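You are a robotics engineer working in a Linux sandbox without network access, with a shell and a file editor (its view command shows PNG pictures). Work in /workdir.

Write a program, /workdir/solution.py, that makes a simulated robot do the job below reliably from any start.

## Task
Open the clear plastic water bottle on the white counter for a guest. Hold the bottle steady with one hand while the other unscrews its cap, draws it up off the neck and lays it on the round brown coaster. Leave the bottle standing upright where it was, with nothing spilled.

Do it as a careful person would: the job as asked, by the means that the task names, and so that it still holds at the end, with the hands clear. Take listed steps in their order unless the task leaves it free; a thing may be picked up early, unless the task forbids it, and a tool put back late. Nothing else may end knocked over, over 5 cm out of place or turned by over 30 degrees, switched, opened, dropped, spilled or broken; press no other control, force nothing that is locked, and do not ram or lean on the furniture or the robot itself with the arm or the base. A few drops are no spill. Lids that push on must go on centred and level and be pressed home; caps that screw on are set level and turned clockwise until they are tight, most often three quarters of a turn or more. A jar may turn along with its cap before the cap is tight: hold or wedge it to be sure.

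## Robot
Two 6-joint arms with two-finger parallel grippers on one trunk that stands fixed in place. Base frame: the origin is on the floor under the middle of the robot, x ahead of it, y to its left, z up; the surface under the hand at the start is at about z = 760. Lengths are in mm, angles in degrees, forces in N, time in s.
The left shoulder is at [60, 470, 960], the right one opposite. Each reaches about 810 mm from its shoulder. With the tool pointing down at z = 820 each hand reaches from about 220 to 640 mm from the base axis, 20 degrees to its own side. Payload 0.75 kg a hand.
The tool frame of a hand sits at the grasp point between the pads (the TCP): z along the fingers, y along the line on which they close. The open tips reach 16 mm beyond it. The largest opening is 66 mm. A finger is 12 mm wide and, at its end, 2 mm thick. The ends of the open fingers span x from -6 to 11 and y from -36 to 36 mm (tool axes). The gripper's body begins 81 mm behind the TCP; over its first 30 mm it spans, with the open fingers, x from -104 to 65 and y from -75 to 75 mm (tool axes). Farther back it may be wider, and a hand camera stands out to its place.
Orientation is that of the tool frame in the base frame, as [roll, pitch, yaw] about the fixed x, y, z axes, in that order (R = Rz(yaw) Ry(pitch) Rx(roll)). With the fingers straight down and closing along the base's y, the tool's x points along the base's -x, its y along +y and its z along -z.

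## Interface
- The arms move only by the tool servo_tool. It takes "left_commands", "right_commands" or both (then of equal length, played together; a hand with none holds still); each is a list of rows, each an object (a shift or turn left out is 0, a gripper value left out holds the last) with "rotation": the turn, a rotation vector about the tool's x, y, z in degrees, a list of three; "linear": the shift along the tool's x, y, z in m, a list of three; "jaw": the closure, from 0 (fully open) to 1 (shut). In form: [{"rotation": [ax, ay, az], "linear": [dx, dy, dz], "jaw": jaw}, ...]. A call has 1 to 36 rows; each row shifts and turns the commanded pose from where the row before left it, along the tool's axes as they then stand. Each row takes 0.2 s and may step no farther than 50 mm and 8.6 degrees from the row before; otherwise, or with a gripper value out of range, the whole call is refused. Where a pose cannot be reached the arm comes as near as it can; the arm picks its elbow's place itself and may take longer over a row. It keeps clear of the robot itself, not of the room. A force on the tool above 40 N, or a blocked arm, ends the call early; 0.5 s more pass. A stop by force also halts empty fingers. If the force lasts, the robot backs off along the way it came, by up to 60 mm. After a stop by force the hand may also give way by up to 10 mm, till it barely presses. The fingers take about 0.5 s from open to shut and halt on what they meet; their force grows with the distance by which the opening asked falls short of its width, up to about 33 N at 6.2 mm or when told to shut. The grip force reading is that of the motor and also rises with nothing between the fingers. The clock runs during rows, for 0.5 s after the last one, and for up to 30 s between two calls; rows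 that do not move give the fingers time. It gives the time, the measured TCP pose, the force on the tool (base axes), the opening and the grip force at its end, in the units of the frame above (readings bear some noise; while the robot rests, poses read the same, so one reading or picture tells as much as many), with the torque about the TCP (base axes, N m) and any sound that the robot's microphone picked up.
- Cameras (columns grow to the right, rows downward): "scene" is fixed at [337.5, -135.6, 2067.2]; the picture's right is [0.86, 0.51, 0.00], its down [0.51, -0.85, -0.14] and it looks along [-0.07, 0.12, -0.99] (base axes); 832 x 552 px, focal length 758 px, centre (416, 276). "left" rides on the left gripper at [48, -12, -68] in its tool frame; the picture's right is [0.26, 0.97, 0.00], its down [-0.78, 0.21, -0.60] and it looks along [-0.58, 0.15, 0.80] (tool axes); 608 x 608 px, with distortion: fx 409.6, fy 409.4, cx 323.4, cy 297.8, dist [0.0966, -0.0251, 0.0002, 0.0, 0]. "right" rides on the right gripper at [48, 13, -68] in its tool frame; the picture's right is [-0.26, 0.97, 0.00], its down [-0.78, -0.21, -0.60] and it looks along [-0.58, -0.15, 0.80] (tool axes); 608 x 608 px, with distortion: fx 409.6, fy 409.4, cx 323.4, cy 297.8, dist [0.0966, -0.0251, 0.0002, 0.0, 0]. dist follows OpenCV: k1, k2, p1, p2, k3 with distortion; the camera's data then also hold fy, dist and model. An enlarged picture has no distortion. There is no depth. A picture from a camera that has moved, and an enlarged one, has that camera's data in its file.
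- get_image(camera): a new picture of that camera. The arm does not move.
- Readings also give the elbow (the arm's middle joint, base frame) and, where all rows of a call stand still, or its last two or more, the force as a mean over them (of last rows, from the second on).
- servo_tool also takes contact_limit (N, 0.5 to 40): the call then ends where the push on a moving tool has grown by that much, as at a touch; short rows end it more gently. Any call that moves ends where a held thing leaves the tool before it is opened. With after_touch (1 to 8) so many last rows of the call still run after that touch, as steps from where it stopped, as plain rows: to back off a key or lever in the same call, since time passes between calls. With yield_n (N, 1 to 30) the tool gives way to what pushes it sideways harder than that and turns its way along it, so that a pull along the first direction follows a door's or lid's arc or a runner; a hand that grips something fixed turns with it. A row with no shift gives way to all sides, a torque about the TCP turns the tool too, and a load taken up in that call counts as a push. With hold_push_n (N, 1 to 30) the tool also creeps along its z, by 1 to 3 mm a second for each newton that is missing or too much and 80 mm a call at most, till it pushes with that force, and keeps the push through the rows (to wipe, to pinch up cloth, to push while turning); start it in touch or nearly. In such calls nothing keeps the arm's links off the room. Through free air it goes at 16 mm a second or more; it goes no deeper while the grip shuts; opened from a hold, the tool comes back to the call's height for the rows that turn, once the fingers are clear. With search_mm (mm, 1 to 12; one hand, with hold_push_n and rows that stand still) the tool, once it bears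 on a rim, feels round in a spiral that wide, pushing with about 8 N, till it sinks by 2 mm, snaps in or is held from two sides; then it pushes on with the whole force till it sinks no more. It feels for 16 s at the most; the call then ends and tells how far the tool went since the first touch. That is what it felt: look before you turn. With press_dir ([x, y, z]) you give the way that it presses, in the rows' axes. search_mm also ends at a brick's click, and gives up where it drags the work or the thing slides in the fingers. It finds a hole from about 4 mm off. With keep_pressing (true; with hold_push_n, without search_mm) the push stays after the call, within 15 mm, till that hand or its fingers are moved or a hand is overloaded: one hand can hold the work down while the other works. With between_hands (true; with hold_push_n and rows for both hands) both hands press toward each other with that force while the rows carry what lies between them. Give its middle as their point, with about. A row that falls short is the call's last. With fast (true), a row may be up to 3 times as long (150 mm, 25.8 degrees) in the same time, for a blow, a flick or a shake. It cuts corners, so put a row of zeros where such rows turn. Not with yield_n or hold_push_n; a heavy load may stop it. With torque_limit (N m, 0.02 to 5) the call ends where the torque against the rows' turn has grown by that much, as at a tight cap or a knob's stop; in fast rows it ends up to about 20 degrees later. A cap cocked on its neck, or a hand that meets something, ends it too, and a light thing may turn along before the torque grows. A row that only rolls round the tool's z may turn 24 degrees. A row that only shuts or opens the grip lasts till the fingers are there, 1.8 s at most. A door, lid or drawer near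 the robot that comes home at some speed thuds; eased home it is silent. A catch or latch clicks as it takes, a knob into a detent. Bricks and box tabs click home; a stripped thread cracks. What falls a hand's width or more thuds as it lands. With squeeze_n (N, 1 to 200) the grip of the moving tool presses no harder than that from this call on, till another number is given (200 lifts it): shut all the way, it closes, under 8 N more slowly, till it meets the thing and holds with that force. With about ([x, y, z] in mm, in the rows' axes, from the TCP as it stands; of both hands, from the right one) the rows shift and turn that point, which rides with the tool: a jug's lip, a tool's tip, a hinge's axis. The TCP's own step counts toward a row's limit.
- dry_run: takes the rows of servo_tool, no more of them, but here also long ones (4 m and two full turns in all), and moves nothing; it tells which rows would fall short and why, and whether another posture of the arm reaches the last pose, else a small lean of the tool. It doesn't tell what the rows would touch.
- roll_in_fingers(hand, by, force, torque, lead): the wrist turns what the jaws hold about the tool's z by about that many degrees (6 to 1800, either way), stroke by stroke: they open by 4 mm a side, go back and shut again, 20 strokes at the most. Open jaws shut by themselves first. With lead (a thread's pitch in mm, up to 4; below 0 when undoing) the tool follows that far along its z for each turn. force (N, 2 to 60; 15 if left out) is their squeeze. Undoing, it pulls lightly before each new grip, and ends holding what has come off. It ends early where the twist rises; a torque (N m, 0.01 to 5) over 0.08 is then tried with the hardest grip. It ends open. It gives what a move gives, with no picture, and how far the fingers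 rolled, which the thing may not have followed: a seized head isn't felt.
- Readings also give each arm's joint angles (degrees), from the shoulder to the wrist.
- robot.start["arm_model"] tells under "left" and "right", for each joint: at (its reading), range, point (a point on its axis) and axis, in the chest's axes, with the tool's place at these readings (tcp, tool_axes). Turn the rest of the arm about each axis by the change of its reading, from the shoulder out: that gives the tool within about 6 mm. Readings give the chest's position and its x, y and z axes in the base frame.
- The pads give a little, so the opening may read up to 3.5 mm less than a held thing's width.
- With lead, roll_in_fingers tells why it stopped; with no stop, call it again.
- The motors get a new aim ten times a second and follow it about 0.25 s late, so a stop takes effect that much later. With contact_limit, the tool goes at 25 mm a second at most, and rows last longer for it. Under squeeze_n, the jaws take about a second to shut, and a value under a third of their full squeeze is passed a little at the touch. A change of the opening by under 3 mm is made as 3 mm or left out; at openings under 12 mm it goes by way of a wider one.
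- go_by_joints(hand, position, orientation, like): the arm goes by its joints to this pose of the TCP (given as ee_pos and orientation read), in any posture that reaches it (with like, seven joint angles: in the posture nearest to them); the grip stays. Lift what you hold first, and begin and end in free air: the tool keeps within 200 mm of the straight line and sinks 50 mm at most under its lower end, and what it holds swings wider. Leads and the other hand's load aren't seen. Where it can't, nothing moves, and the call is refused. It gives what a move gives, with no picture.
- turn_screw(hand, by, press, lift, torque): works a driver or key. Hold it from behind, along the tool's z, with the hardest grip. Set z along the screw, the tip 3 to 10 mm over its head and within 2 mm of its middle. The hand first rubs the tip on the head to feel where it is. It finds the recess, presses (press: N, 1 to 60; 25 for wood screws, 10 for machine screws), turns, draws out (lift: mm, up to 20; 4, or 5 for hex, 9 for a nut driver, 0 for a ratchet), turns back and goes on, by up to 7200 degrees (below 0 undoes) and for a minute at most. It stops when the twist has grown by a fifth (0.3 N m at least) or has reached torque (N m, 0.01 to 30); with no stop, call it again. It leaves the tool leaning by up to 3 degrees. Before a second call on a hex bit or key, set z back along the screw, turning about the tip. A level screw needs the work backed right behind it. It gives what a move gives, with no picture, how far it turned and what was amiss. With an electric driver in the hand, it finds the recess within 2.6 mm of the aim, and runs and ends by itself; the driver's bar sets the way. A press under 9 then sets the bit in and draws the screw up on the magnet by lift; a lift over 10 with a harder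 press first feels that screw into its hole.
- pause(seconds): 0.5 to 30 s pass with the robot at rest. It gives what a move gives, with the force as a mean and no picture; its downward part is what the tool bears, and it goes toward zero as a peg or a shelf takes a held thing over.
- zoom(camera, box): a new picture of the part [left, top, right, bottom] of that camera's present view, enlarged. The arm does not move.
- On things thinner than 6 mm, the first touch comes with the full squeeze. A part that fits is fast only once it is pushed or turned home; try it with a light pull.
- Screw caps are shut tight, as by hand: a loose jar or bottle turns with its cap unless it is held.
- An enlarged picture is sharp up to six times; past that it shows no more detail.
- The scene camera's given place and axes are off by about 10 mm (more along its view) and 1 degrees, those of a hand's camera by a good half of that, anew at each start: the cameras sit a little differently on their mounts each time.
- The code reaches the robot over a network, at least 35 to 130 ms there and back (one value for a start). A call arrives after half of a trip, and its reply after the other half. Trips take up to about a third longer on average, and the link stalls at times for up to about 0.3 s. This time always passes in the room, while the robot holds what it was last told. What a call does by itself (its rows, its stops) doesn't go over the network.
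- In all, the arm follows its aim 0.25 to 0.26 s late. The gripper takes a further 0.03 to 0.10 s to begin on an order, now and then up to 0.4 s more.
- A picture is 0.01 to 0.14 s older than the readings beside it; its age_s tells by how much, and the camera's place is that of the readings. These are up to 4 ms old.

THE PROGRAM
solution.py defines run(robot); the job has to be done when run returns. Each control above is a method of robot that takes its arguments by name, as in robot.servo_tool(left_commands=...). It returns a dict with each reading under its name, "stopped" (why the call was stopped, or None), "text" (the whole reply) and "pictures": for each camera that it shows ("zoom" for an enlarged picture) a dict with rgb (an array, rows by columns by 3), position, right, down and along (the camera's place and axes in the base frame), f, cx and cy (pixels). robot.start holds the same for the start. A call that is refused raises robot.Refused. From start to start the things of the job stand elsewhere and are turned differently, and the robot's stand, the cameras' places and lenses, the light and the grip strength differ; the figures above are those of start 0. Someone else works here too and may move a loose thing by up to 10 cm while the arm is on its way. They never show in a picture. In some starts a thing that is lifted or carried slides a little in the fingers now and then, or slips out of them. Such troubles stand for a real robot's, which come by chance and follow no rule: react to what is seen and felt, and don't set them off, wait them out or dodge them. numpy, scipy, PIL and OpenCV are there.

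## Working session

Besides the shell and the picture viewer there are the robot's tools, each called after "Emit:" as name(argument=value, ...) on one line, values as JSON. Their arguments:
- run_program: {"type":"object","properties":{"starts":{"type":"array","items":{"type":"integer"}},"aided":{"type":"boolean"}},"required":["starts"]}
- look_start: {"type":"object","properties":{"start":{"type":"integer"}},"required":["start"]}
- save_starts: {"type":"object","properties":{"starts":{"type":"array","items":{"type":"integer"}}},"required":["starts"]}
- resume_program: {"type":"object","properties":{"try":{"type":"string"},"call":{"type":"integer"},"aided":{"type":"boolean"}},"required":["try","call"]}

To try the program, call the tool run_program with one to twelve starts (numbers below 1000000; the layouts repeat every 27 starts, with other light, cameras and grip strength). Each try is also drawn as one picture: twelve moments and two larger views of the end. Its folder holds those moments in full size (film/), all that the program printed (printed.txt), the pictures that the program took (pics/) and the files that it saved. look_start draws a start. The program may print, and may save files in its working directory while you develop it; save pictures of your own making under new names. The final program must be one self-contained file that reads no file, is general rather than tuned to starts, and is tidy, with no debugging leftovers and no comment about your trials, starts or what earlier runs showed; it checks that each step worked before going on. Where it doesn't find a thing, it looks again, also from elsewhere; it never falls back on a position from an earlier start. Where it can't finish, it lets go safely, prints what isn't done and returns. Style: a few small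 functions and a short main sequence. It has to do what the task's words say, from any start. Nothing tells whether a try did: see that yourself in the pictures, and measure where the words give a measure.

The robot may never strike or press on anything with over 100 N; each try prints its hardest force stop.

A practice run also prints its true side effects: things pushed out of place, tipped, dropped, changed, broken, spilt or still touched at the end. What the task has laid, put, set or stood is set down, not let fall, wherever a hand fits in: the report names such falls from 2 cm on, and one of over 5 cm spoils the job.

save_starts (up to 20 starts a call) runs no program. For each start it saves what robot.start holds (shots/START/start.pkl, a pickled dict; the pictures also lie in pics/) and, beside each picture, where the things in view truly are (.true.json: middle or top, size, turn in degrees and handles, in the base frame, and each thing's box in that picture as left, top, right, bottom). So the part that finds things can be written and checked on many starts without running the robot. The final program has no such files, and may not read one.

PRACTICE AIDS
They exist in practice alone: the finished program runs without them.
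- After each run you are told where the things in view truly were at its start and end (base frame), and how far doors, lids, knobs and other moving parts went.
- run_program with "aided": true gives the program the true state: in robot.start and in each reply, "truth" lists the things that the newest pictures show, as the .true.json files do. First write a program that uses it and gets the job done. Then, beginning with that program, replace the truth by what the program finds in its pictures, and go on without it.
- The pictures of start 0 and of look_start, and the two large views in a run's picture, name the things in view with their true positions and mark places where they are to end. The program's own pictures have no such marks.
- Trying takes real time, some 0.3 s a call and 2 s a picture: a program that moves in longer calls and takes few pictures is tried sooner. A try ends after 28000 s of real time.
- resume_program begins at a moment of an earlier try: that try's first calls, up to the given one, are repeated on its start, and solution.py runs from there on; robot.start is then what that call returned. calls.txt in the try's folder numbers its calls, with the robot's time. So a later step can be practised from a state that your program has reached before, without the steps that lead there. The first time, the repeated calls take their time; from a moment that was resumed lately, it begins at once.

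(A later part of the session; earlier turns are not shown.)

View /workdir/runs/021_start1094/film.png

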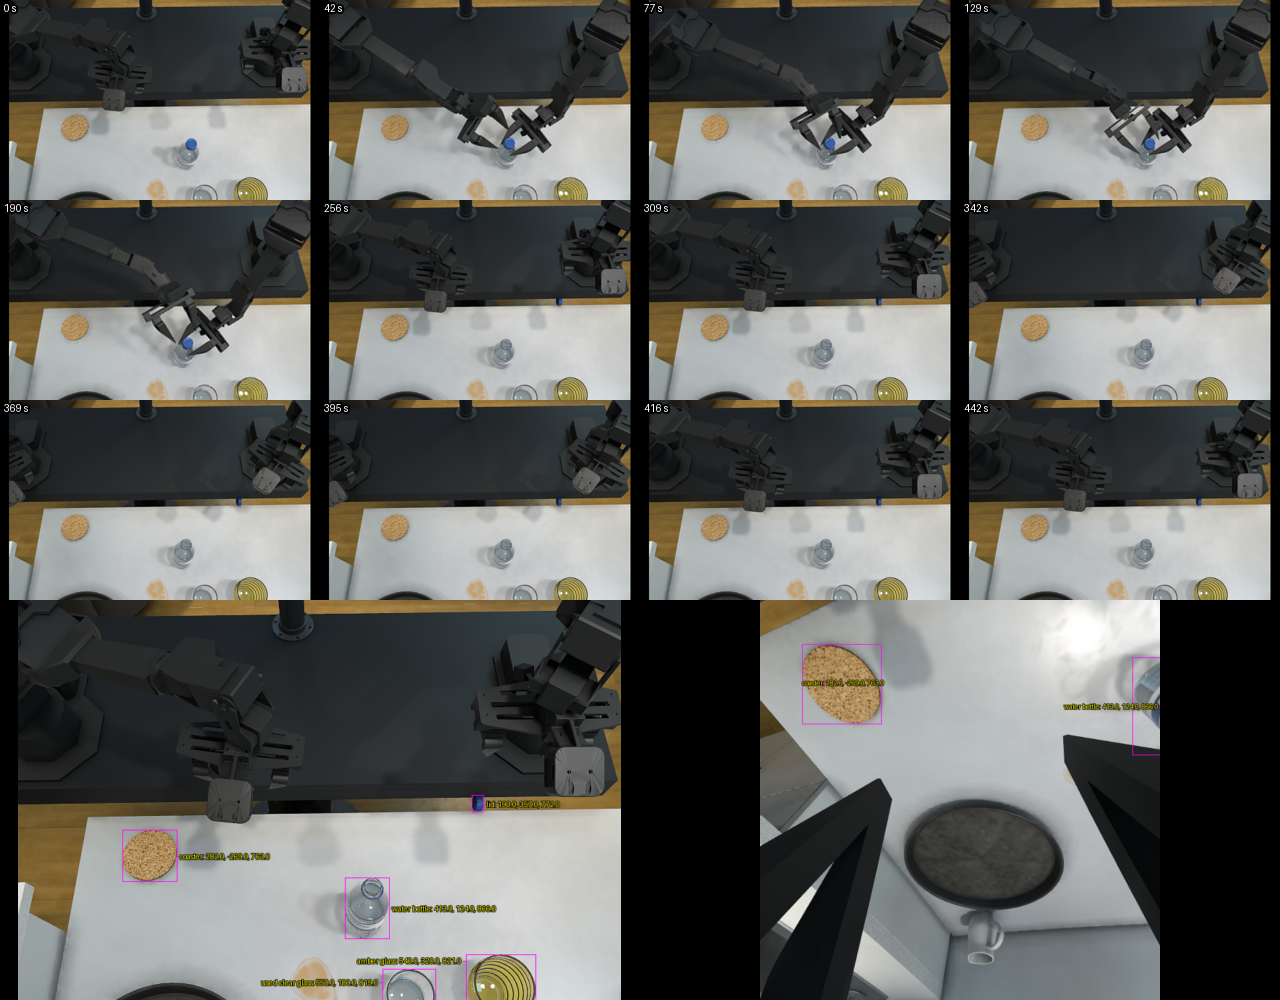

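```bash
cd /workdir && cat dev/main.py
```

```text
"""Open the water bottle: one hand steadies it while the other unscrews the cap and lays it on the coaster.

Lengths are in mm and angles in degrees, in the base frame. The arms are soft and their readings are off, so each
grasp is aimed with the hand's own camera, whose place is first measured against the fingertips that it shows.
"""
import warnings
from contextlib import suppress
from itertools import product

import cv2
import numpy as np
from scipy.ndimage import map_coordinates
from scipy.optimize import least_squares
from scipy.spatial.transform import Rotation

AHEAD, UP = np.array([1.0, 0.0, 0.0]), np.array([0.0, 0.0, 1.0])
LEVEL = np.zeros(3)
COUNTER_Z = 760.0
COASTER_Z, COASTER_RADIUS = COUNTER_Z + 6, 50.0
CAP_HEIGHT = 13.0
BOTTLE_TOP_Z, LOOSE_TOP_Z = COUNTER_Z + 216, COUNTER_Z + 16
CARRY_Z, CLEAR_Z = BOTTLE_TOP_Z + 65, BOTTLE_TOP_Z + 115
WORK_AREA = np.array([[180.0, -480.0], [780.0, 480.0]])
# Outlines as (radius, height from the cap's top); the ring stays on the neck.
CAP = [(13.3, 0.0), (15.0, -0.9), (15.6, -2.5), (15.8, -CAP_HEIGHT)]
RING = [(15.9, -15.0), (15.9, -19.3)]
HOLD_DEPTH = 51.0  # the bottle's body is too wide for the jaws, so it is held by its shoulder
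GRIP_DEPTH = 12.0  # how far the fingertips reach down the cap's side
LEAD = 3.5  # how far the cap rises from the ring in a turn, leaving room for a deeper grip
LEAST_TURN = 245.0  # the thread is longer than this, and a pull on it would only lift the bottle
TIP, WRIST = 16.0, 200.0  # from the TCP
REACH = 575.0  # from the shoulder to the wrist; a straighter arm no longer feels forces well
HAND = np.array([(x, y, z) for x in (-104, -20, 65) for y in (-75, 0, 75) for z in (-81, -160, -240, -320)])
EASY_REACH = np.array([420.0, 200.0])  # the middle of where the left hand can work on the counter
LOOKOUTS = [(280, 330, -40), (440, 280, -100), (230, 130, 0)]  # x, y and azimuth for the left hand
ANGLES = np.radians(np.arange(0, 360, 7.5))
COMPASS = np.column_stack([np.cos(ANGLES), np.sin(ANGLES)])


class Trouble(Exception):
    """A step did not work."""


# ---- Geometry ----

def heading(azimuth):
    return np.array([np.cos(np.radians(azimuth)), np.sin(np.radians(azimuth)), 0.0])


def azimuth_of(vector):
    return np.degrees(np.arctan2(vector[1], vector[0]))


def turn(degrees):
    return Rotation.from_rotvec(degrees, degrees=True).as_matrix()


def apart(one, other):
    return np.linalg.norm((one - other)[:2])


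def at_height(point, z):
    return np.array([point[0], point[1], z])


def tool_axes(azimuth, lean):
    """Fingers that lean from straight down toward the azimuth and close along a level line."""
    z = heading(azimuth) * np.sin(np.radians(lean)) - UP * np.cos(np.radians(lean))
    y = heading(azimuth + 90)
    return np.column_stack([np.cross(y, z), y, z])


def grip_pose(top, tilt, azimuth, lean, back=0.0):
    """The pose with the fingertips on the sides of a cap, or that far back with the cap in the camera's view."""
    axes = tool_axes(azimuth, lean)
    tips = -GRIP_DEPTH * UP + 5 * np.sin(np.radians(lean)) * (heading(azimuth) + UP)
    offset = tips + axes @ [max(back - 30, 0) / 4, 0, -TIP - back]
    return top + turn(tilt) @ offset, turn(tilt) @ axes


# ---- Pictures ----

class View:
    """A picture with its camera's place and axes."""

    def __init__(self, picture, place=None, axes=None):
        self.picture, self.rgb = picture, picture["rgb"]
        self.place = np.array(picture["position"]) if place is None else place
        self.axes = np.column_stack([picture[k] for k in ("right", "down", "along")]) if axes is None else axes
        self.focal = np.array([picture["f"], picture.get("fy", picture["f"])])
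        self.centre = np.array([picture["cx"], picture["cy"]])
        self.k1, self.k2 = picture.get("dist", (0, 0))[:2]

    def stretch(self, flat):
        r2 = np.minimum((flat ** 2).sum(-1, keepdims=True), 2)
        return 1 + self.k1 * r2 + self.k2 * r2 ** 2

    def pixels(self, points):
        local = (points - self.place) @ self.axes
        flat = local[..., :2] / np.maximum(local[..., 2:], 1)
        return flat * self.stretch(flat) * self.focal + self.centre

    def rays(self, pixels):
        flat = seen = (pixels - self.centre) / self.focal
        for _ in range(6):
            flat = seen / self.stretch(flat)
        ways = flat @ self.axes.T[:2] + self.axes[:, 2]
        return ways / np.linalg.norm(ways, axis=-1, keepdims=True)

    def slide(self, point, z):
        """The point at height z on the line of sight to this one."""
        return at_height(self.place + (point - self.place) * (z - self.place[2]) / (point[2] - self.place[2]), z)

    def colours(self, blur):
        """Red, green and blue with the camera's colour cast taken out."""
        rgb = cv2.GaussianBlur(self.rgb.astype(np.float32), (0, 0), blur)
        some = rgb[::4, ::4].reshape(-1, 3)
        grey = some[(some.min(1) > 0.7 * some.max(1)) & (some.max(1) > 50) & (some.max(1) < 250)]
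        if len(grey) > 100:
            rgb /= np.median(grey / grey.mean(1, keepdims=True), 0)
        return rgb.transpose(2, 0, 1)


def sample(image, pixels):
    return map_coordinates(image, [pixels[..., 1], pixels[..., 0]], order=1, mode="nearest")


def finger_outline():
    """Points on the edges of the open fingertips and the edges' directions, in tool axes."""
    near, far = np.array([5.1, 33.45, 16.35]), np.array([-5.1, 33.1, 15.8])
    back, tip = np.linspace(2, 30, 10), np.linspace(0.25, 0.85, 5)
    edges = [(near, np.array([0.2, 0.43, -1]), back, -1), (near, far - near, tip, 1),
             (far, np.array([-0.343, 0.09, -1]), back, 1)]
    points, ways = [], []
    for side in (-1, 1):
        for start, way, steps, sense in edges:
            points += [(start + way * t) * [1, side, 1] for t in steps]
            ways += [way * [1, side, 1] * sense * side / np.linalg.norm(way)] * len(steps)
    return np.array(points), np.array(ways)


def fit_fingers(view):
    """The shift and turn that bring the fingertips' outline onto their picture; the view is in tool axes."""
    grey = np.log(cv2.GaussianBlur(view.rgb.mean(2).astype(np.float32), (0, 0), 1) + 15)
    points, ways = finger_outline()
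    along = view.pixels(points + ways) - view.pixels(points)
    out = along[:, ::-1] * [-1, 1] / np.linalg.norm(along, axis=1, keepdims=True)
    shifts = np.stack(np.meshgrid(*[np.arange(-19.5, 20, 1.5)] * 3), -1).reshape(-1, 1, 3)
    tried = view.pixels(points + shifts)
    contrast = np.clip(sample(grey, tried + 6 * out) - sample(grey, tried - 6 * out), -0.4, 0.4)
    error = np.append(shifts[contrast.mean(1).argmax(), 0], LEVEL)

    def drawn(e):
        return view.pixels(points @ turn(e[3:]).T + e[:3])

    for span in (9, 4):
        line = drawn(error)[:, None] + np.arange(-span, span, 0.25)[:, None] * out[:, None]
        step = np.exp(sample(grey, line + out[:, None])) - np.exp(sample(grey, line - out[:, None]))
        edge, sharp = line[np.arange(len(line)), step.argmax(1)], step.max(1) > 5
        error = least_squares(lambda e: np.append(((drawn(e) - edge) * out).sum(1) * sharp, 2 * e[3:]),
                              error, loss="cauchy").x
    return error[:3], turn(error[3:])


def blue_patches(view, near):
    """The pixels of each blue patch that is wholly in view, joined over gaps like that between cap and ring."""
    r, g, b = view.colours(0.8)
    blue = (b - r > 0.22 * (b + 30)) & (b - g > 0.14 * (b + 30))
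    _, labels, stats, _ = cv2.connectedComponentsWithStats(blue.astype(np.uint8))
    blue &= (stats[:, cv2.CC_STAT_AREA] > 25)[labels]
    bridge = int(7 * view.focal[0] / np.linalg.norm(near - view.place)) | 1
    count, labels = cv2.connectedComponents(cv2.dilate(blue.astype(np.uint8), np.ones((bridge, bridge))))
    patches = [np.argwhere((labels == i) & blue)[:, ::-1] for i in range(1, count)]
    whole = [p for p in patches if len(p) > 40 and p.min() > 0 and (p.max(0) + 1 < blue.shape[::-1]).all()]
    return sorted(whole, key=len, reverse=True)[:5]


def shows_blue(view, point):
    """Whether something blue is within 25 mm of the line of sight to the point."""
    return any(np.linalg.norm(np.cross(view.rays(patch), point - view.place), axis=1).min() < 25
               for patch in blue_patches(view, point))


def trim(view, patch):
    """A patch without the greener blue of what may stand behind the cap."""
    r, g, b = view.colours(1.2)[:, patch[:, 1], patch[:, 0]]
    hue = (g - r) / np.maximum(b - r, 1)
    kept = np.zeros(view.rgb.shape[:2], np.uint8)
    kept[patch[:, 1], patch[:, 0]] = hue < np.median(hue) + 0.06
    _, labels, stats, _ = cv2.connectedComponentsWithStats(cv2.morphologyEx(kept, cv2.MORPH_OPEN, None))
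    rest = np.argwhere((labels > 0) & (stats[:, cv2.CC_STAT_AREA] > len(patch) / 20)[labels])[:, ::-1]
    return rest if len(rest) > 40 else patch


def lathe(outline):
    return np.vstack([np.column_stack([r * COMPASS, np.full(len(COMPASS), z)]) for r, z in outline])


def fit_cap(view, patch, tilt, ringed):
    """Fit the cap's silhouette to a patch; gives its top's middle, its tilt and the misfit as part of its width."""
    hull = cv2.convexHull(patch.astype(np.int32))[:, 0].astype(float)
    extent = (hull @ COMPASS.T).max(0)
    width = (extent[:24] + extent[24:]).max()
    cap, ring = lathe(CAP), lathe(RING) if ringed else np.zeros((0, 3))
    ray = view.rays(hull.mean(0))
    guess = view.place + ray * view.focal[0] * 35 / width
    down = view.pixels(guess - UP) - view.pixels(guess)
    counts = (ray[2] < 0.05) | (COMPASS @ down < 0.15 * np.linalg.norm(down))  # from below, the bottle veils the ring

    def misfit(x):
        body = np.vstack([cap, ring - UP * x[5]]) @ turn([x[3], x[4], 0]).T + x[:3]
        return np.r_[((view.pixels(body) @ COMPASS.T).max(0) - extent) * counts, (x[3:5] - tilt[:2]) / 2, x[5] / 3]

    x, bounds = np.r_[guess + 8 * UP, tilt[:2], 0], ([-np.inf] * 5 + [-1.5], np.inf)
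    for loss in ("linear", "soft_l1"):
        x = least_squares(misfit, x, bounds=bounds, loss=loss, f_scale=0.7).x
    return x[:3], np.append(x[3:5], 0), np.abs(misfit(x)[:-3]).sum() / counts.sum() / width


def find_cap(view):
    """The cap's top, on the bottle or lying loose, or None."""
    found = []
    for patch in blue_patches(view, at_height(WORK_AREA.mean(0), BOTTLE_TOP_Z)):
        solid = len(patch) > 0.7 * cv2.contourArea(cv2.convexHull(patch.astype(np.int32)))
        for z in (BOTTLE_TOP_Z, LOOSE_TOP_Z) if solid else ():
            top, _, misfit = fit_cap(view, patch, LEVEL, z == BOTTLE_TOP_Z)
            place = view.slide(top, z)
            inside = (WORK_AREA[0] < place[:2]).all() and (place[:2] < WORK_AREA[1]).all()
            if inside and misfit < 0.022 and abs(top[2] - z) < 90:
                found.append((misfit, place))
    return min(found, key=lambda f: f[0])[1] if found else None


def fit_rim(view, pixels, guess):
    """Fit the coaster's circle to edge pixels; gives its middle and the part of the rim that they bear out."""
    def on_plane(x):
        axes = turn([x[3], x[4], 0])
        eye, ways = (view.place - x[:3]) @ axes, rays @ axes
        return (eye - ways * eye[2] / np.minimum(ways[:, 2:], -0.01))[:, :2]

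    def misfit(x):
        prior = np.append((x[2] - COASTER_Z) / 15, x[3:] / 4) * np.sqrt(len(rays) / 100)
        nearness = (view.place[2] - COASTER_Z) / (view.place[2] - x[2])
        return np.append((np.linalg.norm(on_plane(x), axis=1) - COASTER_RADIUS) * nearness, prior)

    x = start = np.append(guess, [0, 0])
    rays, leeway = view.rays(pixels), np.array([60, 60, 45, 12, 12])
    rays = rays[np.linalg.norm(on_plane(x), axis=1) < COASTER_RADIUS + 30]
    for scale in (5, 1.5):
        x = least_squares(misfit, x, bounds=(start - leeway, start + leeway), loss="cauchy", f_scale=scale).x
    rim = on_plane(x)[np.abs(misfit(x)[:-3]) < 2.5]
    return x[:3], len(np.unique(np.arctan2(*rim.T) // np.radians(10))) / 36


def find_coaster(view, least_match=1.35):
    """The middle of the cork disc on the plain counter, or None. A whole disc matches by 1.7."""
    r, g, b = view.colours(1.4)
    cork = (r > 50) & (b < 0.76 * r) & (b > 0.36 * r) & (g < 0.9 * r) & (g > 0.66 * r)
    plain = (r > 75) & (b > 0.82 * r) & (b < 1.25 * r)
    grid = np.stack(np.meshgrid(*[np.arange(*span, 4) for span in WORK_AREA.T], COASTER_Z), -1)[:, :, 0]
    plan = cv2.remap(cork.astype(np.float32) - plain, view.pixels(grid).astype(np.float32), None, cv2.INTER_LINEAR)
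    beyond = 4 * np.hypot(*np.mgrid[-17:18, -17:18]) - COASTER_RADIUS
    disc, surround = beyond < -4, (beyond > 4) & (beyond < 18)
    match = cv2.filter2D(plan, -1, disc / disc.sum() - 0.7 * surround / surround.sum(), borderType=cv2.BORDER_CONSTANT)
    if match.max() < least_match:
        return None
    edge = cork & (cv2.erode(cork.astype(np.uint8), None) == 0) & (cv2.dilate(plain.astype(np.uint8), np.ones((7, 7))) > 0)
    middle, rim_seen = fit_rim(view, np.argwhere(edge)[:, ::-1], grid.reshape(-1, 3)[match.argmax()])
    if rim_seen < 0.35:
        return None
    return middle if view.place[2] < CARRY_Z else view.slide(middle, COASTER_Z)  # from afar its size tells too little


# ---- An arm ----

class Arm:
    """One arm with its camera. Its aim is the commanded pose, which the soft arm trails."""

    def __init__(self, robot, side, readings):
        self.robot, self.side, self.readings = robot, side, readings
        self.sign = 1 if side == "left" else -1
        self.shoulder = np.add(readings["arm_model"][side]["point"][1], readings["chest position"])
        self.aim = self.rest = self.home = pos, axes = self.pose
        self.lookouts = [(np.array([x, y * self.sign, CLEAR_Z]), tool_axes(a * self.sign, 0)) for x, y, a in LOOKOUTS]
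        self.home_joints = self.read("joint angles")
        self.tilt = LEVEL  # how far from upright things seem to this arm
        self.turned = 0  # how far it has turned the cap
        self.steadies = False  # whether what it grips is the bottle
        view = View(readings["pictures"][side])
        view = View(view.picture, axes.T @ (view.place - pos), axes.T @ view.axes)
        shift, twist = fit_fingers(view)
        self.eye = twist.T @ (view.place - shift), twist.T @ view.axes

    def read(self, name):
        return self.readings[f"{self.side}_{name}"]

    @property
    def pose(self):
        axes = Rotation.from_euler("xyz", self.read("orientation"), degrees=True).as_matrix()
        return np.array(self.read("ee_pos")), axes

    def look(self):
        picture = self.robot.get_image(camera=self.side)["pictures"][self.side]
        pos, axes = self.pose
        return View(picture, pos + axes @ self.eye[0], axes @ self.eye[1])

    def bearing(self, point):
        return azimuth_of(point - self.shoulder)

    def stretch(self, pos, axes):
        return np.linalg.norm(pos - WRIST * axes[:, 2] - self.shoulder)

    def rows(self, aims, step, spin):
        rows = []
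        for (pos, axes), (goal, facing) in zip([self.aim] + aims, aims):
< truncated lines 317-364 >
        self.aim = self.aim[0] + gone * way, self.aim[1]
        return gone

    def lower(self):
        """Sink till what the hand holds bears on something."""
        seconds = 2.4
        while self.creep(-UP, seconds) > 2:
            seconds = 1
            if self.pose[0][2] < COUNTER_Z - 10:
                raise Trouble("nothing bears the cap")

    def jaws(self, closure):
        self.play([{"jaw": closure}, {}])

    def swing_to(self, pos, axes, like):
        with warnings.catch_warnings():
            warnings.simplefilter("ignore")  # a level hand is at gimbal lock, which does no harm
            angles = Rotation.from_matrix(axes).as_euler("xyz", degrees=True).tolist()
        self.readings.update(self.robot.go_by_joints(hand=self.side, position=pos.tolist(), orientation=angles, like=like))
        self.aim = pos, axes

    def holds_cap(self):
        return not self.steadies and 26 < self.read("opening") < 36

    def withdraw(self, rest):
        """Let go, draw back and go to a resting pose."""
        if self.aim is self.rest:
            return
        if self.holds_cap():
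            self.lower()
        ring = self.pose[0] + (HOLD_DEPTH + RING[0][1]) * UP
        self.jaws(0)
        if self.pose[0][2] < CARRY_Z:
            self.back_off(70, up=35)
        if self.steadies and not shows_blue(self.look(), ring):
            print("Not done: the bottle is not seen standing where it was held.")
        self.tilt, self.steadies = LEVEL, False
        self.move(self.raised(CLEAR_Z))
        with suppress(self.robot.Refused):  # with its way barred the hand is still clear
            self.swing_to(*rest, self.home_joints)
        self.rest = self.aim


# ---- Looking for things ----

def scene_view(robot):
    return View(robot.get_image(camera="scene")["pictures"]["scene"])


def close_ups(robot, scene):
    """An enlarged view of each blue patch that the scene camera shows."""
    size = np.array(scene.rgb.shape[1::-1])
    for patch in blue_patches(scene, at_height(WORK_AREA.mean(0), BOTTLE_TOP_Z)):
        corner = np.clip(patch.mean(0) - size / 10, 0, size * 0.8)
        box = np.append(corner, corner + size / 5).astype(int).tolist()
        yield View(robot.zoom(camera="scene", box=box)["pictures"]["zoom"])


def sightings(robot, arms):
    """(cap, coaster) as each camera shows them, first from here and then with the hands at their lookouts."""
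    for poses in [(), *zip(*(arm.lookouts for arm in arms))]:
        for arm, pose in zip(arms, poses):
            arm.move(pose)
        scene = scene_view(robot)
        yield next((cap for cap in map(find_cap, close_ups(robot, scene)) if cap is not None), None), find_coaster(scene)
        for arm in arms:
            view = arm.look()
            yield find_cap(view), find_coaster(view)


def survey(robot, arms):
    """The cap's top and the coaster's middle; for a loose cap from one camera if any shows both."""
    cap = coaster = None
    for seen_cap, seen_coaster in sightings(robot, arms):
        if seen_cap is not None and seen_coaster is not None:
            return seen_cap, seen_coaster
        cap = seen_cap if cap is None else cap
        coaster = seen_coaster if coaster is None else coaster
        if cap is not None and coaster is not None and cap[2] == BOTTLE_TOP_Z:
            break
    if cap is None or coaster is None:
        raise Trouble(f"no camera shows the {'cap' if cap is None else 'coaster'}")
    return cap, coaster


def sight_cap(arm, near, slack):
    """The cap's top as this hand's camera shows it, no farther than slack from where it is expected, or None."""
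    view, ringed = arm.look(), near[2] > (BOTTLE_TOP_Z + COUNTER_Z) / 2
    for patch in blue_patches(view, near):
        fits = [fit_cap(view, pixels, arm.tilt, ringed) for pixels in (patch, trim(view, patch))]
        top, tilt, misfit = min(fits, key=lambda fit: fit[2])
        if misfit < (0.015 if ringed else 0.025) and np.linalg.norm(top - near) < slack and np.abs(tilt).max() < 14:
            arm.tilt = tilt
            return top
    return None


def sight_from(arm, pose, near, slack):
    """Go to a pose and sight the cap; if it doesn't show, look again from beside that pose."""
    pos, axes = pose
    for aside in (0, 6, -6):
        arm.move((pos + aside * axes[:, 1], axes))
        top = sight_cap(arm, near, slack)
        if top is not None:
            return top
    raise Trouble("the cap is not where it was seen before")


def close_in(arm, cap, pose_at, tolerance):
    """Come in to pose_at(cap) till the camera shows the hand there, then shut the jaws."""
    for _ in range(7):
        arm.come_in(*pose_at(cap))
        seen, miss = sight_cap(arm, cap, 20), np.inf
        if seen is not None:
            cap = seen
            pos, axes = pose_at(cap)
            miss = (np.abs(axes.T @ (pos - arm.pose[0])) / tolerance).max()
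        if miss < 1:
            break
    if miss > 2.5:
        raise Trouble(f"the {arm.side} hand does not settle at its grip")
    arm.jaws(1)
    return cap


# ---- Opening the bottle ----

def crosses(arm, bottle, coaster):
    return arm.sign * (coaster[1] - bottle[1]) < 0


def share_out(arms, cap, coaster):
    """(holder, turner): the hand on the coaster's side turns the cap unless it can't get to the cap or the coaster."""
    def drawbacks(arm):
        barred = not ways(arm, coaster + CAP_HEIGHT * UP, cap, 40)
        return max(apart(cap, arm.shoulder), 750), barred, crosses(arm, cap, coaster)

    return sorted(arms, key=drawbacks, reverse=True)


def plan_swing(turner, cap, holder_azimuth):
    """The least lean that lets the hand swing well round the cap clear of the holder, and the swing's azimuths."""
    clear = [a for a in turner.bearing(cap) + np.arange(-40, 41, 5) if abs(a - holder_azimuth) > 75]
    swings = {lean: [a for a in clear if turner.stretch(*grip_pose(cap, LEVEL, a, lean)) < REACH]
              for lean in range(30, 80, 5)}
    lean = max(swings, key=lambda lean: min(len(swings[lean]), 14 if lean <= 40 else 9))
    if len(swings[lean]) < 5:
        raise Trouble("the cap is out of reach")
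    return lean, np.linspace(swings[lean][0], swings[lean][-1], 5)


def hold_bottle(holder, turner, cap):
    """Take the bottle by its shoulder with a level hand; gives that hand's azimuth and the cap as the turner sees it."""
    azimuth = holder.bearing(cap) - 12 * holder.sign
    level = tool_axes(azimuth, 90)
    holder.swing_to(at_height(cap - 130 * heading(azimuth), CLEAR_Z), level, [abs(azimuth), 0, 0, 135, 0, -55, 0])
    for slack in (170, 30):
        lean, swing = plan_swing(turner, cap, azimuth)
        pos, axes = grip_pose(at_height(cap, BOTTLE_TOP_Z), LEVEL, swing[2], lean, 130)
        cap = sight_from(turner, (at_height(pos, max(pos[2], CARRY_Z)), axes), cap, slack)
        holder.move((at_height(cap - 100 * heading(azimuth), CLEAR_Z), level))

    def pose_at(top, back=0):
        axes = turn(holder.tilt) @ level
        return top + HOLD_DEPTH * axes[:, 0] - back * axes[:, 2], axes

    top = sight_from(holder, (at_height(cap - 90 * heading(azimuth), BOTTLE_TOP_Z - 5), level), cap, 60)
    holder.come_in(*pose_at(top, 45))
    close_in(holder, sight_from(holder, pose_at(top, 40), top, 25), pose_at, [3, 1.5, 4])
    holder.steadies = 36 < holder.read("opening") < 54
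    if not holder.steadies:
        raise Trouble("the bottle is not in the hand")
    return azimuth, cap


def rehearse(turner, cap, lean, swing):
    """Swing the open hand round above the cap and note the aims that keep it on the cap's axis."""
    for back in (70, 28):
        cap = sight_from(turner, grip_pose(cap, turner.tilt, swing[0], lean, back), cap, 35)
    first = cap, turner.tilt
    aims = [turner.aim_for(*grip_pose(cap, turner.tilt, swing[0], lean))]
    for before, azimuth in zip(swing, swing[1:]):
        old, new = (grip_pose(cap, turner.tilt, a, lean, 28) for a in (before, azimuth))
        turner.follow([(turner.aim[0] + new[0] - old[0], new[1] @ old[1].T @ turner.aim[1])])
        seen = sight_cap(turner, cap, 25)
        cap = cap if seen is None else seen
        aims.append(turner.aim_for(*grip_pose(cap, turner.tilt, azimuth, lean)))
    return first, [(pos - aims[0][0], axes @ aims[0][1].T) for pos, axes in aims[1:]]


def pull_off(turner, up):
    """Pull lightly: a cap on its thread hardly gives, and a free one is drawn up clear of the neck."""
    risen = 0
    with suppress(Trouble):
        risen = turner.creep(up, 3)
    if 6 < risen < 30:
        turner.creep(up, 1.5 if risen > 18 else 3)
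    return risen > 6


def unscrew(turner, cap, lean, swing):
    """Turn the cap stroke by stroke till it comes off."""
    (cap, tilt), stroke = rehearse(turner, cap, lean, swing)
    for _ in range(int(800 / (swing[-1] - swing[0]))):
        turner.tilt = tilt
        turner.move(grip_pose(cap, tilt, swing[0], lean, 30))
        deeper = min(turner.turned, LEAST_TURN) / 360 * LEAD * UP
        cap = close_in(turner, cap, lambda top: grip_pose(top - deeper, tilt, swing[0], lean), 1.8)
        if turner.holds_cap():
            pos, axes = turner.aim
            turner.follow([(pos + shift, twist @ axes) for shift, twist in stroke], spin=4)
            turner.turned += swing[-1] - swing[0]
            if turner.turned > LEAST_TURN and pull_off(turner, turn(tilt) @ UP):
                return
        turner.jaws(0)
        turner.back_off(25)
    raise Trouble("the cap does not come off")


def open_bottle(holder, turner, cap, coaster):
    """Gives the hand that has the cap, its lean and the bottle's top."""
    azimuth, bottle = hold_bottle(holder, turner, cap)
    lean, swing = plan_swing(turner, bottle, azimuth)
    unscrew(turner, bottle, lean, swing)
    if crosses(turner, bottle, coaster):
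        turner.move(turner.raised(CARRY_Z))
        holder.withdraw(holder.lookouts[0])
    return turner, lean, bottle


# ---- Moving the cap ----

def path_to(arm, top, way):
    """Up over the bottle's height, across, and down to where the camera shows the spot."""
    pos, axes = grip_pose(top, LEVEL, *way, 120)
    return [arm.raised(CARRY_Z), (at_height(pos, CARRY_Z), axes), (pos, axes)]


def ways(arm, top, bottle, best_lean):
    """Each (azimuth, lean) with which the hand may reach a cap on the counter clear of the bottle, the best first."""
    strain = {}
    for lean, side in product((min(best_lean, 40), 30, 20, 45), (30, 15, 0, -15, -30, 50, -50, 70, -70)):
        way = arm.bearing(top) + arm.sign * side, lean
        pos, axes = grip_pose(top, LEVEL, *way)
        if min(apart(point, bottle) for point in pos + HAND @ axes.T) > 55:
            strain[way] = max(arm.stretch(pos, axes) - REACH, 10)
    return sorted((way for way in strain if strain[way] < 45), key=strain.get)


def way_down(arm, top, bottle, best_lean):
    """The first of these ways that keeps clear of the robot, with room to spare if there is any, or None."""
    for spare, way in product((35, 0, -20), ways(arm, top, bottle, best_lean)):
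        if arm.can_follow([*path_to(arm, top, way), grip_pose(top - spare * AHEAD, LEVEL, *way)]):
            return way
    return None


def hover(arm, top, way):
    path = path_to(arm, top, way)
    arm.move(*path[:2])
    arm.move(path[2])


def pick_up(arms, cap, coaster, bottle):
    """Take a loose cap off the counter; gives the hand that has it and its lean."""
    for arm, other in sorted([arms, arms[::-1]], key=lambda pair: apart(coaster, pair[0].shoulder)):
        other.move(other.lookouts[0])
        way = way_down(arm, cap, bottle, 30)
        if way:
            hover(arm, cap, way)
            for back, slack in ((110, 70), (45, 30)):
                cap = sight_from(arm, grip_pose(cap, LEVEL, *way, back), cap, slack)
            close_in(arm, cap, lambda top: grip_pose(top + 2.5 * UP, LEVEL, *way), 2.0)
            if not arm.holds_cap():
                raise Trouble("the loose cap is not in the hand")
            arm.back_off(0, up=50)
            return arm, way[1]
    raise Trouble("the loose cap is out of reach")


def set_down(arm, top, way):
    arm.move(grip_pose(at_height(top, max(top[2], LOOSE_TOP_Z) + 25), LEVEL, *way))
    arm.lower()
    arm.jaws(0.35)
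    arm.back_off(0, up=45)


def lay_cap(arm, lean, coaster, bottle):
    """Lay the cap on the coaster or, failing that, on the counter between where the coaster was and the bottle."""
    spots = np.linspace(at_height(coaster, LOOSE_TOP_Z), at_height(bottle, LOOSE_TOP_Z), 10)
    for _ in range(4):
        top = at_height(coaster, COASTER_Z + CAP_HEIGHT)
        way = way_down(arm, top, bottle, lean)
        if way is None:
            break
        hover(arm, top, way)
        seen = find_coaster(arm.look(), 0.9)
        if seen is None:
            seen = find_coaster(scene_view(arm.robot))
        elif apart(seen, coaster) < 60:
            inward = heading(azimuth_of(EASY_REACH * [1, arm.sign] - seen[:2]))
            for spot in seen + CAP_HEIGHT * UP + np.outer([0, 12, 24], inward):
                if arm.can_follow([arm.aim_for(*grip_pose(spot - 15 * UP, LEVEL, *way))]):
                    return set_down(arm, spot, way)
        coaster = coaster if seen is None else seen
    for spot in spots:
        way = apart(spot, coaster) > COASTER_RADIUS + 30 and way_down(arm, spot, bottle, lean)
        if way:
            hover(arm, spot, way)
            return set_down(arm, spot, way)
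    raise Trouble("there is no way down for the cap")


def withdraw(arms):
    """Clear the hands, the level one last."""
    for arm in sorted(arms, key=lambda arm: arm.pose[1][2, 2]):
        arm.withdraw(arm.home)


def run(robot):
    readings = dict(robot.start)
    arms = [Arm(robot, side, readings) for side in ("left", "right")]
    hand, bottle, opened, problem = None, None, False, "it was not seen there"
    for _ in range(9):
        try:
            if hand is None or not hand.holds_cap():
                hand = None
                withdraw(arms)
                cap, coaster = survey(robot, arms)
                opened = bottle is not None and cap[2] != BOTTLE_TOP_Z
                if not opened:
                    bottle = at_height(cap, BOTTLE_TOP_Z)
                    hand, lean, bottle = open_bottle(*share_out(arms, bottle, coaster), bottle, coaster)
                    opened = True
                elif apart(cap, coaster) > COASTER_RADIUS - 14:
                    hand, lean = pick_up(arms, cap, coaster, bottle)
                else:
                    print("The bottle is open and its cap lies on the coaster.")
                    return
            lay_cap(hand, lean, coaster, bottle)
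        except (Trouble, robot.Refused) as trouble:
            problem = trouble
    with suppress(Trouble, robot.Refused):
        withdraw(arms)
    print(f"Not done: the cap is not {'on the coaster' if opened else 'off the bottle'}, as {problem}.")
```

```bash
cd /workdir && ls runs | tail -30 && cat dev/spy.py dev/tail.py dev/lg.sh dev/mk.sh dev/mki.sh dev/ed.py
```

```text
019_start547
019_start552
019_start560
019_start562
019_start565
019_start566
020_start4
020_start812
020_start814
020_start821
020_start823
020_start824
020_start827
020_start828
020_start829
020_start831
020_start832
020_start834
021_start1081
021_start1085
021_start1090
021_start1094
021_start1096
021_start1097
021_start1098
021_start1105
021_start1124
021_start823
021_start824
021_start831


class Spy:
    def __init__(self, robot):
        self._r, self._f, self._n, self._pics = robot, open("log.txt", "w"), 0, []
        self.start, self.Refused = robot.start, robot.Refused
        np.set_printoptions(precision=1, suppress=True, linewidth=200)

    def note(self, *a):
        print("   #", *a, file=self._f, flush=True)

    def __getattr__(self, name):
        def call(**kw):
            self._n += 1
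            try:
                r = getattr(self._r, name)(**kw)
            except self.Refused as e:
                self.note("REFUSED", name, e)
                raise
            s = f"{self._n} {name[:5]} "
            for k, v in kw.items():
                s += f"{k[0]}x{len(v)}{' jaw=%.2f' % v[0]['jaw'] if 'jaw' in v[0] else ''} " if k.endswith("commands") else f"{v} " if k in ("camera", "hand") else "" if isinstance(v, list) else f"{k}={v} "
            for h in ("left", "right"):
                if (h + "_commands" in kw or kw.get("hand") == h) and h + "_ee_pos" in r:
                    s += f"t={r['time']:.0f} p={np.array(r[h + '_ee_pos'])} F={np.round(r[h + '_wrist_force']).astype(int)} Tz={r[h + '_torque'][2]} o={r[h + '_opening']} g={r[h + '_finger_force']} "
                elif h + "_ee_pos" in r and name == "servo_tool":
                    s += f"({h[0]} z{r[h + '_ee_pos'][2]} w{r[h + '_opening']}) "
            for t in r.get("truth", []):
                if t["name"] in ("lid", "water bottle"):
                    s += f"| {t['name'][0]} {np.array(t['centre']).astype(int)} y{t['yaw']:.0f} t{t['tilt']} "
            if r.get("stopped"):
                s += f" STOP {r['stopped']}"
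            extra = [l for l in r.get("text", "").split("\n") if l and not l.startswith(("head pan", "time", "left_", "right_", "chest", "taken", "left joints", "right joints"))]
            print(s, *extra, file=self._f, flush=True)
            return r
        return call


_run = run


def run(robot):
    spy = Spy(robot)
    def short(v):
        if isinstance(v, (tuple, list)): return '(' + ', '.join(short(x) for x in v) + ')'
        if isinstance(v, Arm): return v.side
        if isinstance(v, float): return f'{v:.3g}'
        return str(v)
    def wrap(name, show=lambda a, r: short(r)):
        f = globals()[name]
        def g(*a, **k):
            r = f(*a, **k); spy.note(name, show(a, r)); return r
        globals()[name] = g
    for n in ('fit_cap', 'find_cap', 'fit_rim', 'find_coaster', 'survey', 'share_out', 'plan_swing', 'way_down'): wrap(n)
    init = Trouble.__init__
    def tinit(self, m): spy.note('TROUBLE', m); print(f'[{spy._n}] trouble:', m); Exception.__init__(self, m)
    Trouble.__init__ = tinit
    if 'inject' in globals(): inject(spy)
    _run(spy)
grep -v ' get_i' /workdir/runs/$1/log.txt | sed -e 's/  */ /g' -e 's/\[ /[/g' -e 's/servo //' -e 's/Tz=[^ ]* //' | cut -c1-${2:-130}
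cd /workdir; cat dev/main.py dev/spy.py dev/tail.py > solution.py
cd /workdir; cat dev/main.py dev/spy.py dev/inject.py dev/modes.py dev/tail.py > solution.py
s=open('/workdir/dev/main.py').read()
def rep(a,b):
    global s
    assert s.count(a)==1,(s.count(a),a)
    s=s.replace(a,b)
def between(a,b,new):
    global s
    i=s.index(a); j=s.index(b,i) if b else len(s)
    s=s[:i]+new+s[j:]
def save():
    import os
    open('/workdir/dev/main.py','w').write(s); os.system('sh /workdir/dev/mk.sh; cd /workdir; python3 -c "import solution"')
```

```bash
cd /workdir && sed -n 310,372p dev/main.py
```

```text
    def stretch(self, pos, axes):
        return np.linalg.norm(pos - WRIST * axes[:, 2] - self.shoulder)

    def rows(self, aims, step, spin):
        rows = []
        for (pos, axes), (goal, facing) in zip([self.aim] + aims, aims):
            twist = Rotation.from_matrix(axes.T @ facing).as_rotvec(degrees=True)
            count = int(max(np.linalg.norm(goal - pos) / step, np.linalg.norm(twist) / spin)) + 1
            for i in range(count):
                shift = (axes @ turn(twist * i / count)).T @ (goal - pos) / count
                rows.append({"linear": (shift / 1000).tolist(), "rotation": (twist / count).tolist()})
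        return rows

    def can_follow(self, aims):
        return "fall short" not in self.robot.dry_run(**{f"{self.side}_commands": self.rows(aims, 80, 30)})["text"]

    def play(self, rows, **options):
        for first in range(0, len(rows), 36):
            self.readings.update(self.robot.servo_tool(**{f"{self.side}_commands": rows[first:first + 36]}, **options))
            if self.readings["stopped"]:
                self.aim = self.pose
                raise Trouble(f"the {self.side} arm was stopped ({self.readings['stopped']})")

    def follow(self, aims, step=25, spin=6):
        self.play(self.rows(aims, step, spin))
        self.aim = aims[-1]

    def aim_for(self, pos, axes):
        """The aim that gives this pose if the arm trails as it does now."""
        now, facing = self.pose
        return self.aim[0] + pos - now, axes @ facing.T @ self.aim[1]

    def move(self, *poses):
        self.follow([self.aim_for(*pose) for pose in poses])

    def come_in(self, pos, axes):
        """Go to a pose with a run-up along the fingers, so that the joints' friction always acts alike."""
        pos, axes = self.aim_for(pos, axes)
        self.follow([(pos - 25 * axes[:, 2], axes), (pos, axes)], step=10)

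    def back_off(self, back, up=0):
        """Rise, then draw back along the fingers."""
        pos, axes = self.aim
        self.follow([(pos + up * UP, axes), (pos + up * UP - back * axes[:, 2], axes)], step=15)

    def raised(self, z):
        pos, axes = self.pose
        return at_height(pos, max(pos[2], z)), axes

    def creep(self, way, seconds):
        """Push lightly along a direction; gives how far the hand went."""
        before = self.pose[0]
        self.play([{}] * int(5 * seconds), hold_push_n=2, press_dir=(self.pose[1].T @ way).tolist())
        gone = (self.pose[0] - before) @ way
        self.aim = self.aim[0] + gone * way, self.aim[1]
        return gone

    def lower(self):
        """Sink till what the hand holds bears on something."""
        seconds = 2.4
        while self.creep(-UP, seconds) > 2:
            seconds = 1
            if self.pose[0][2] < COUNTER_Z - 10:
```

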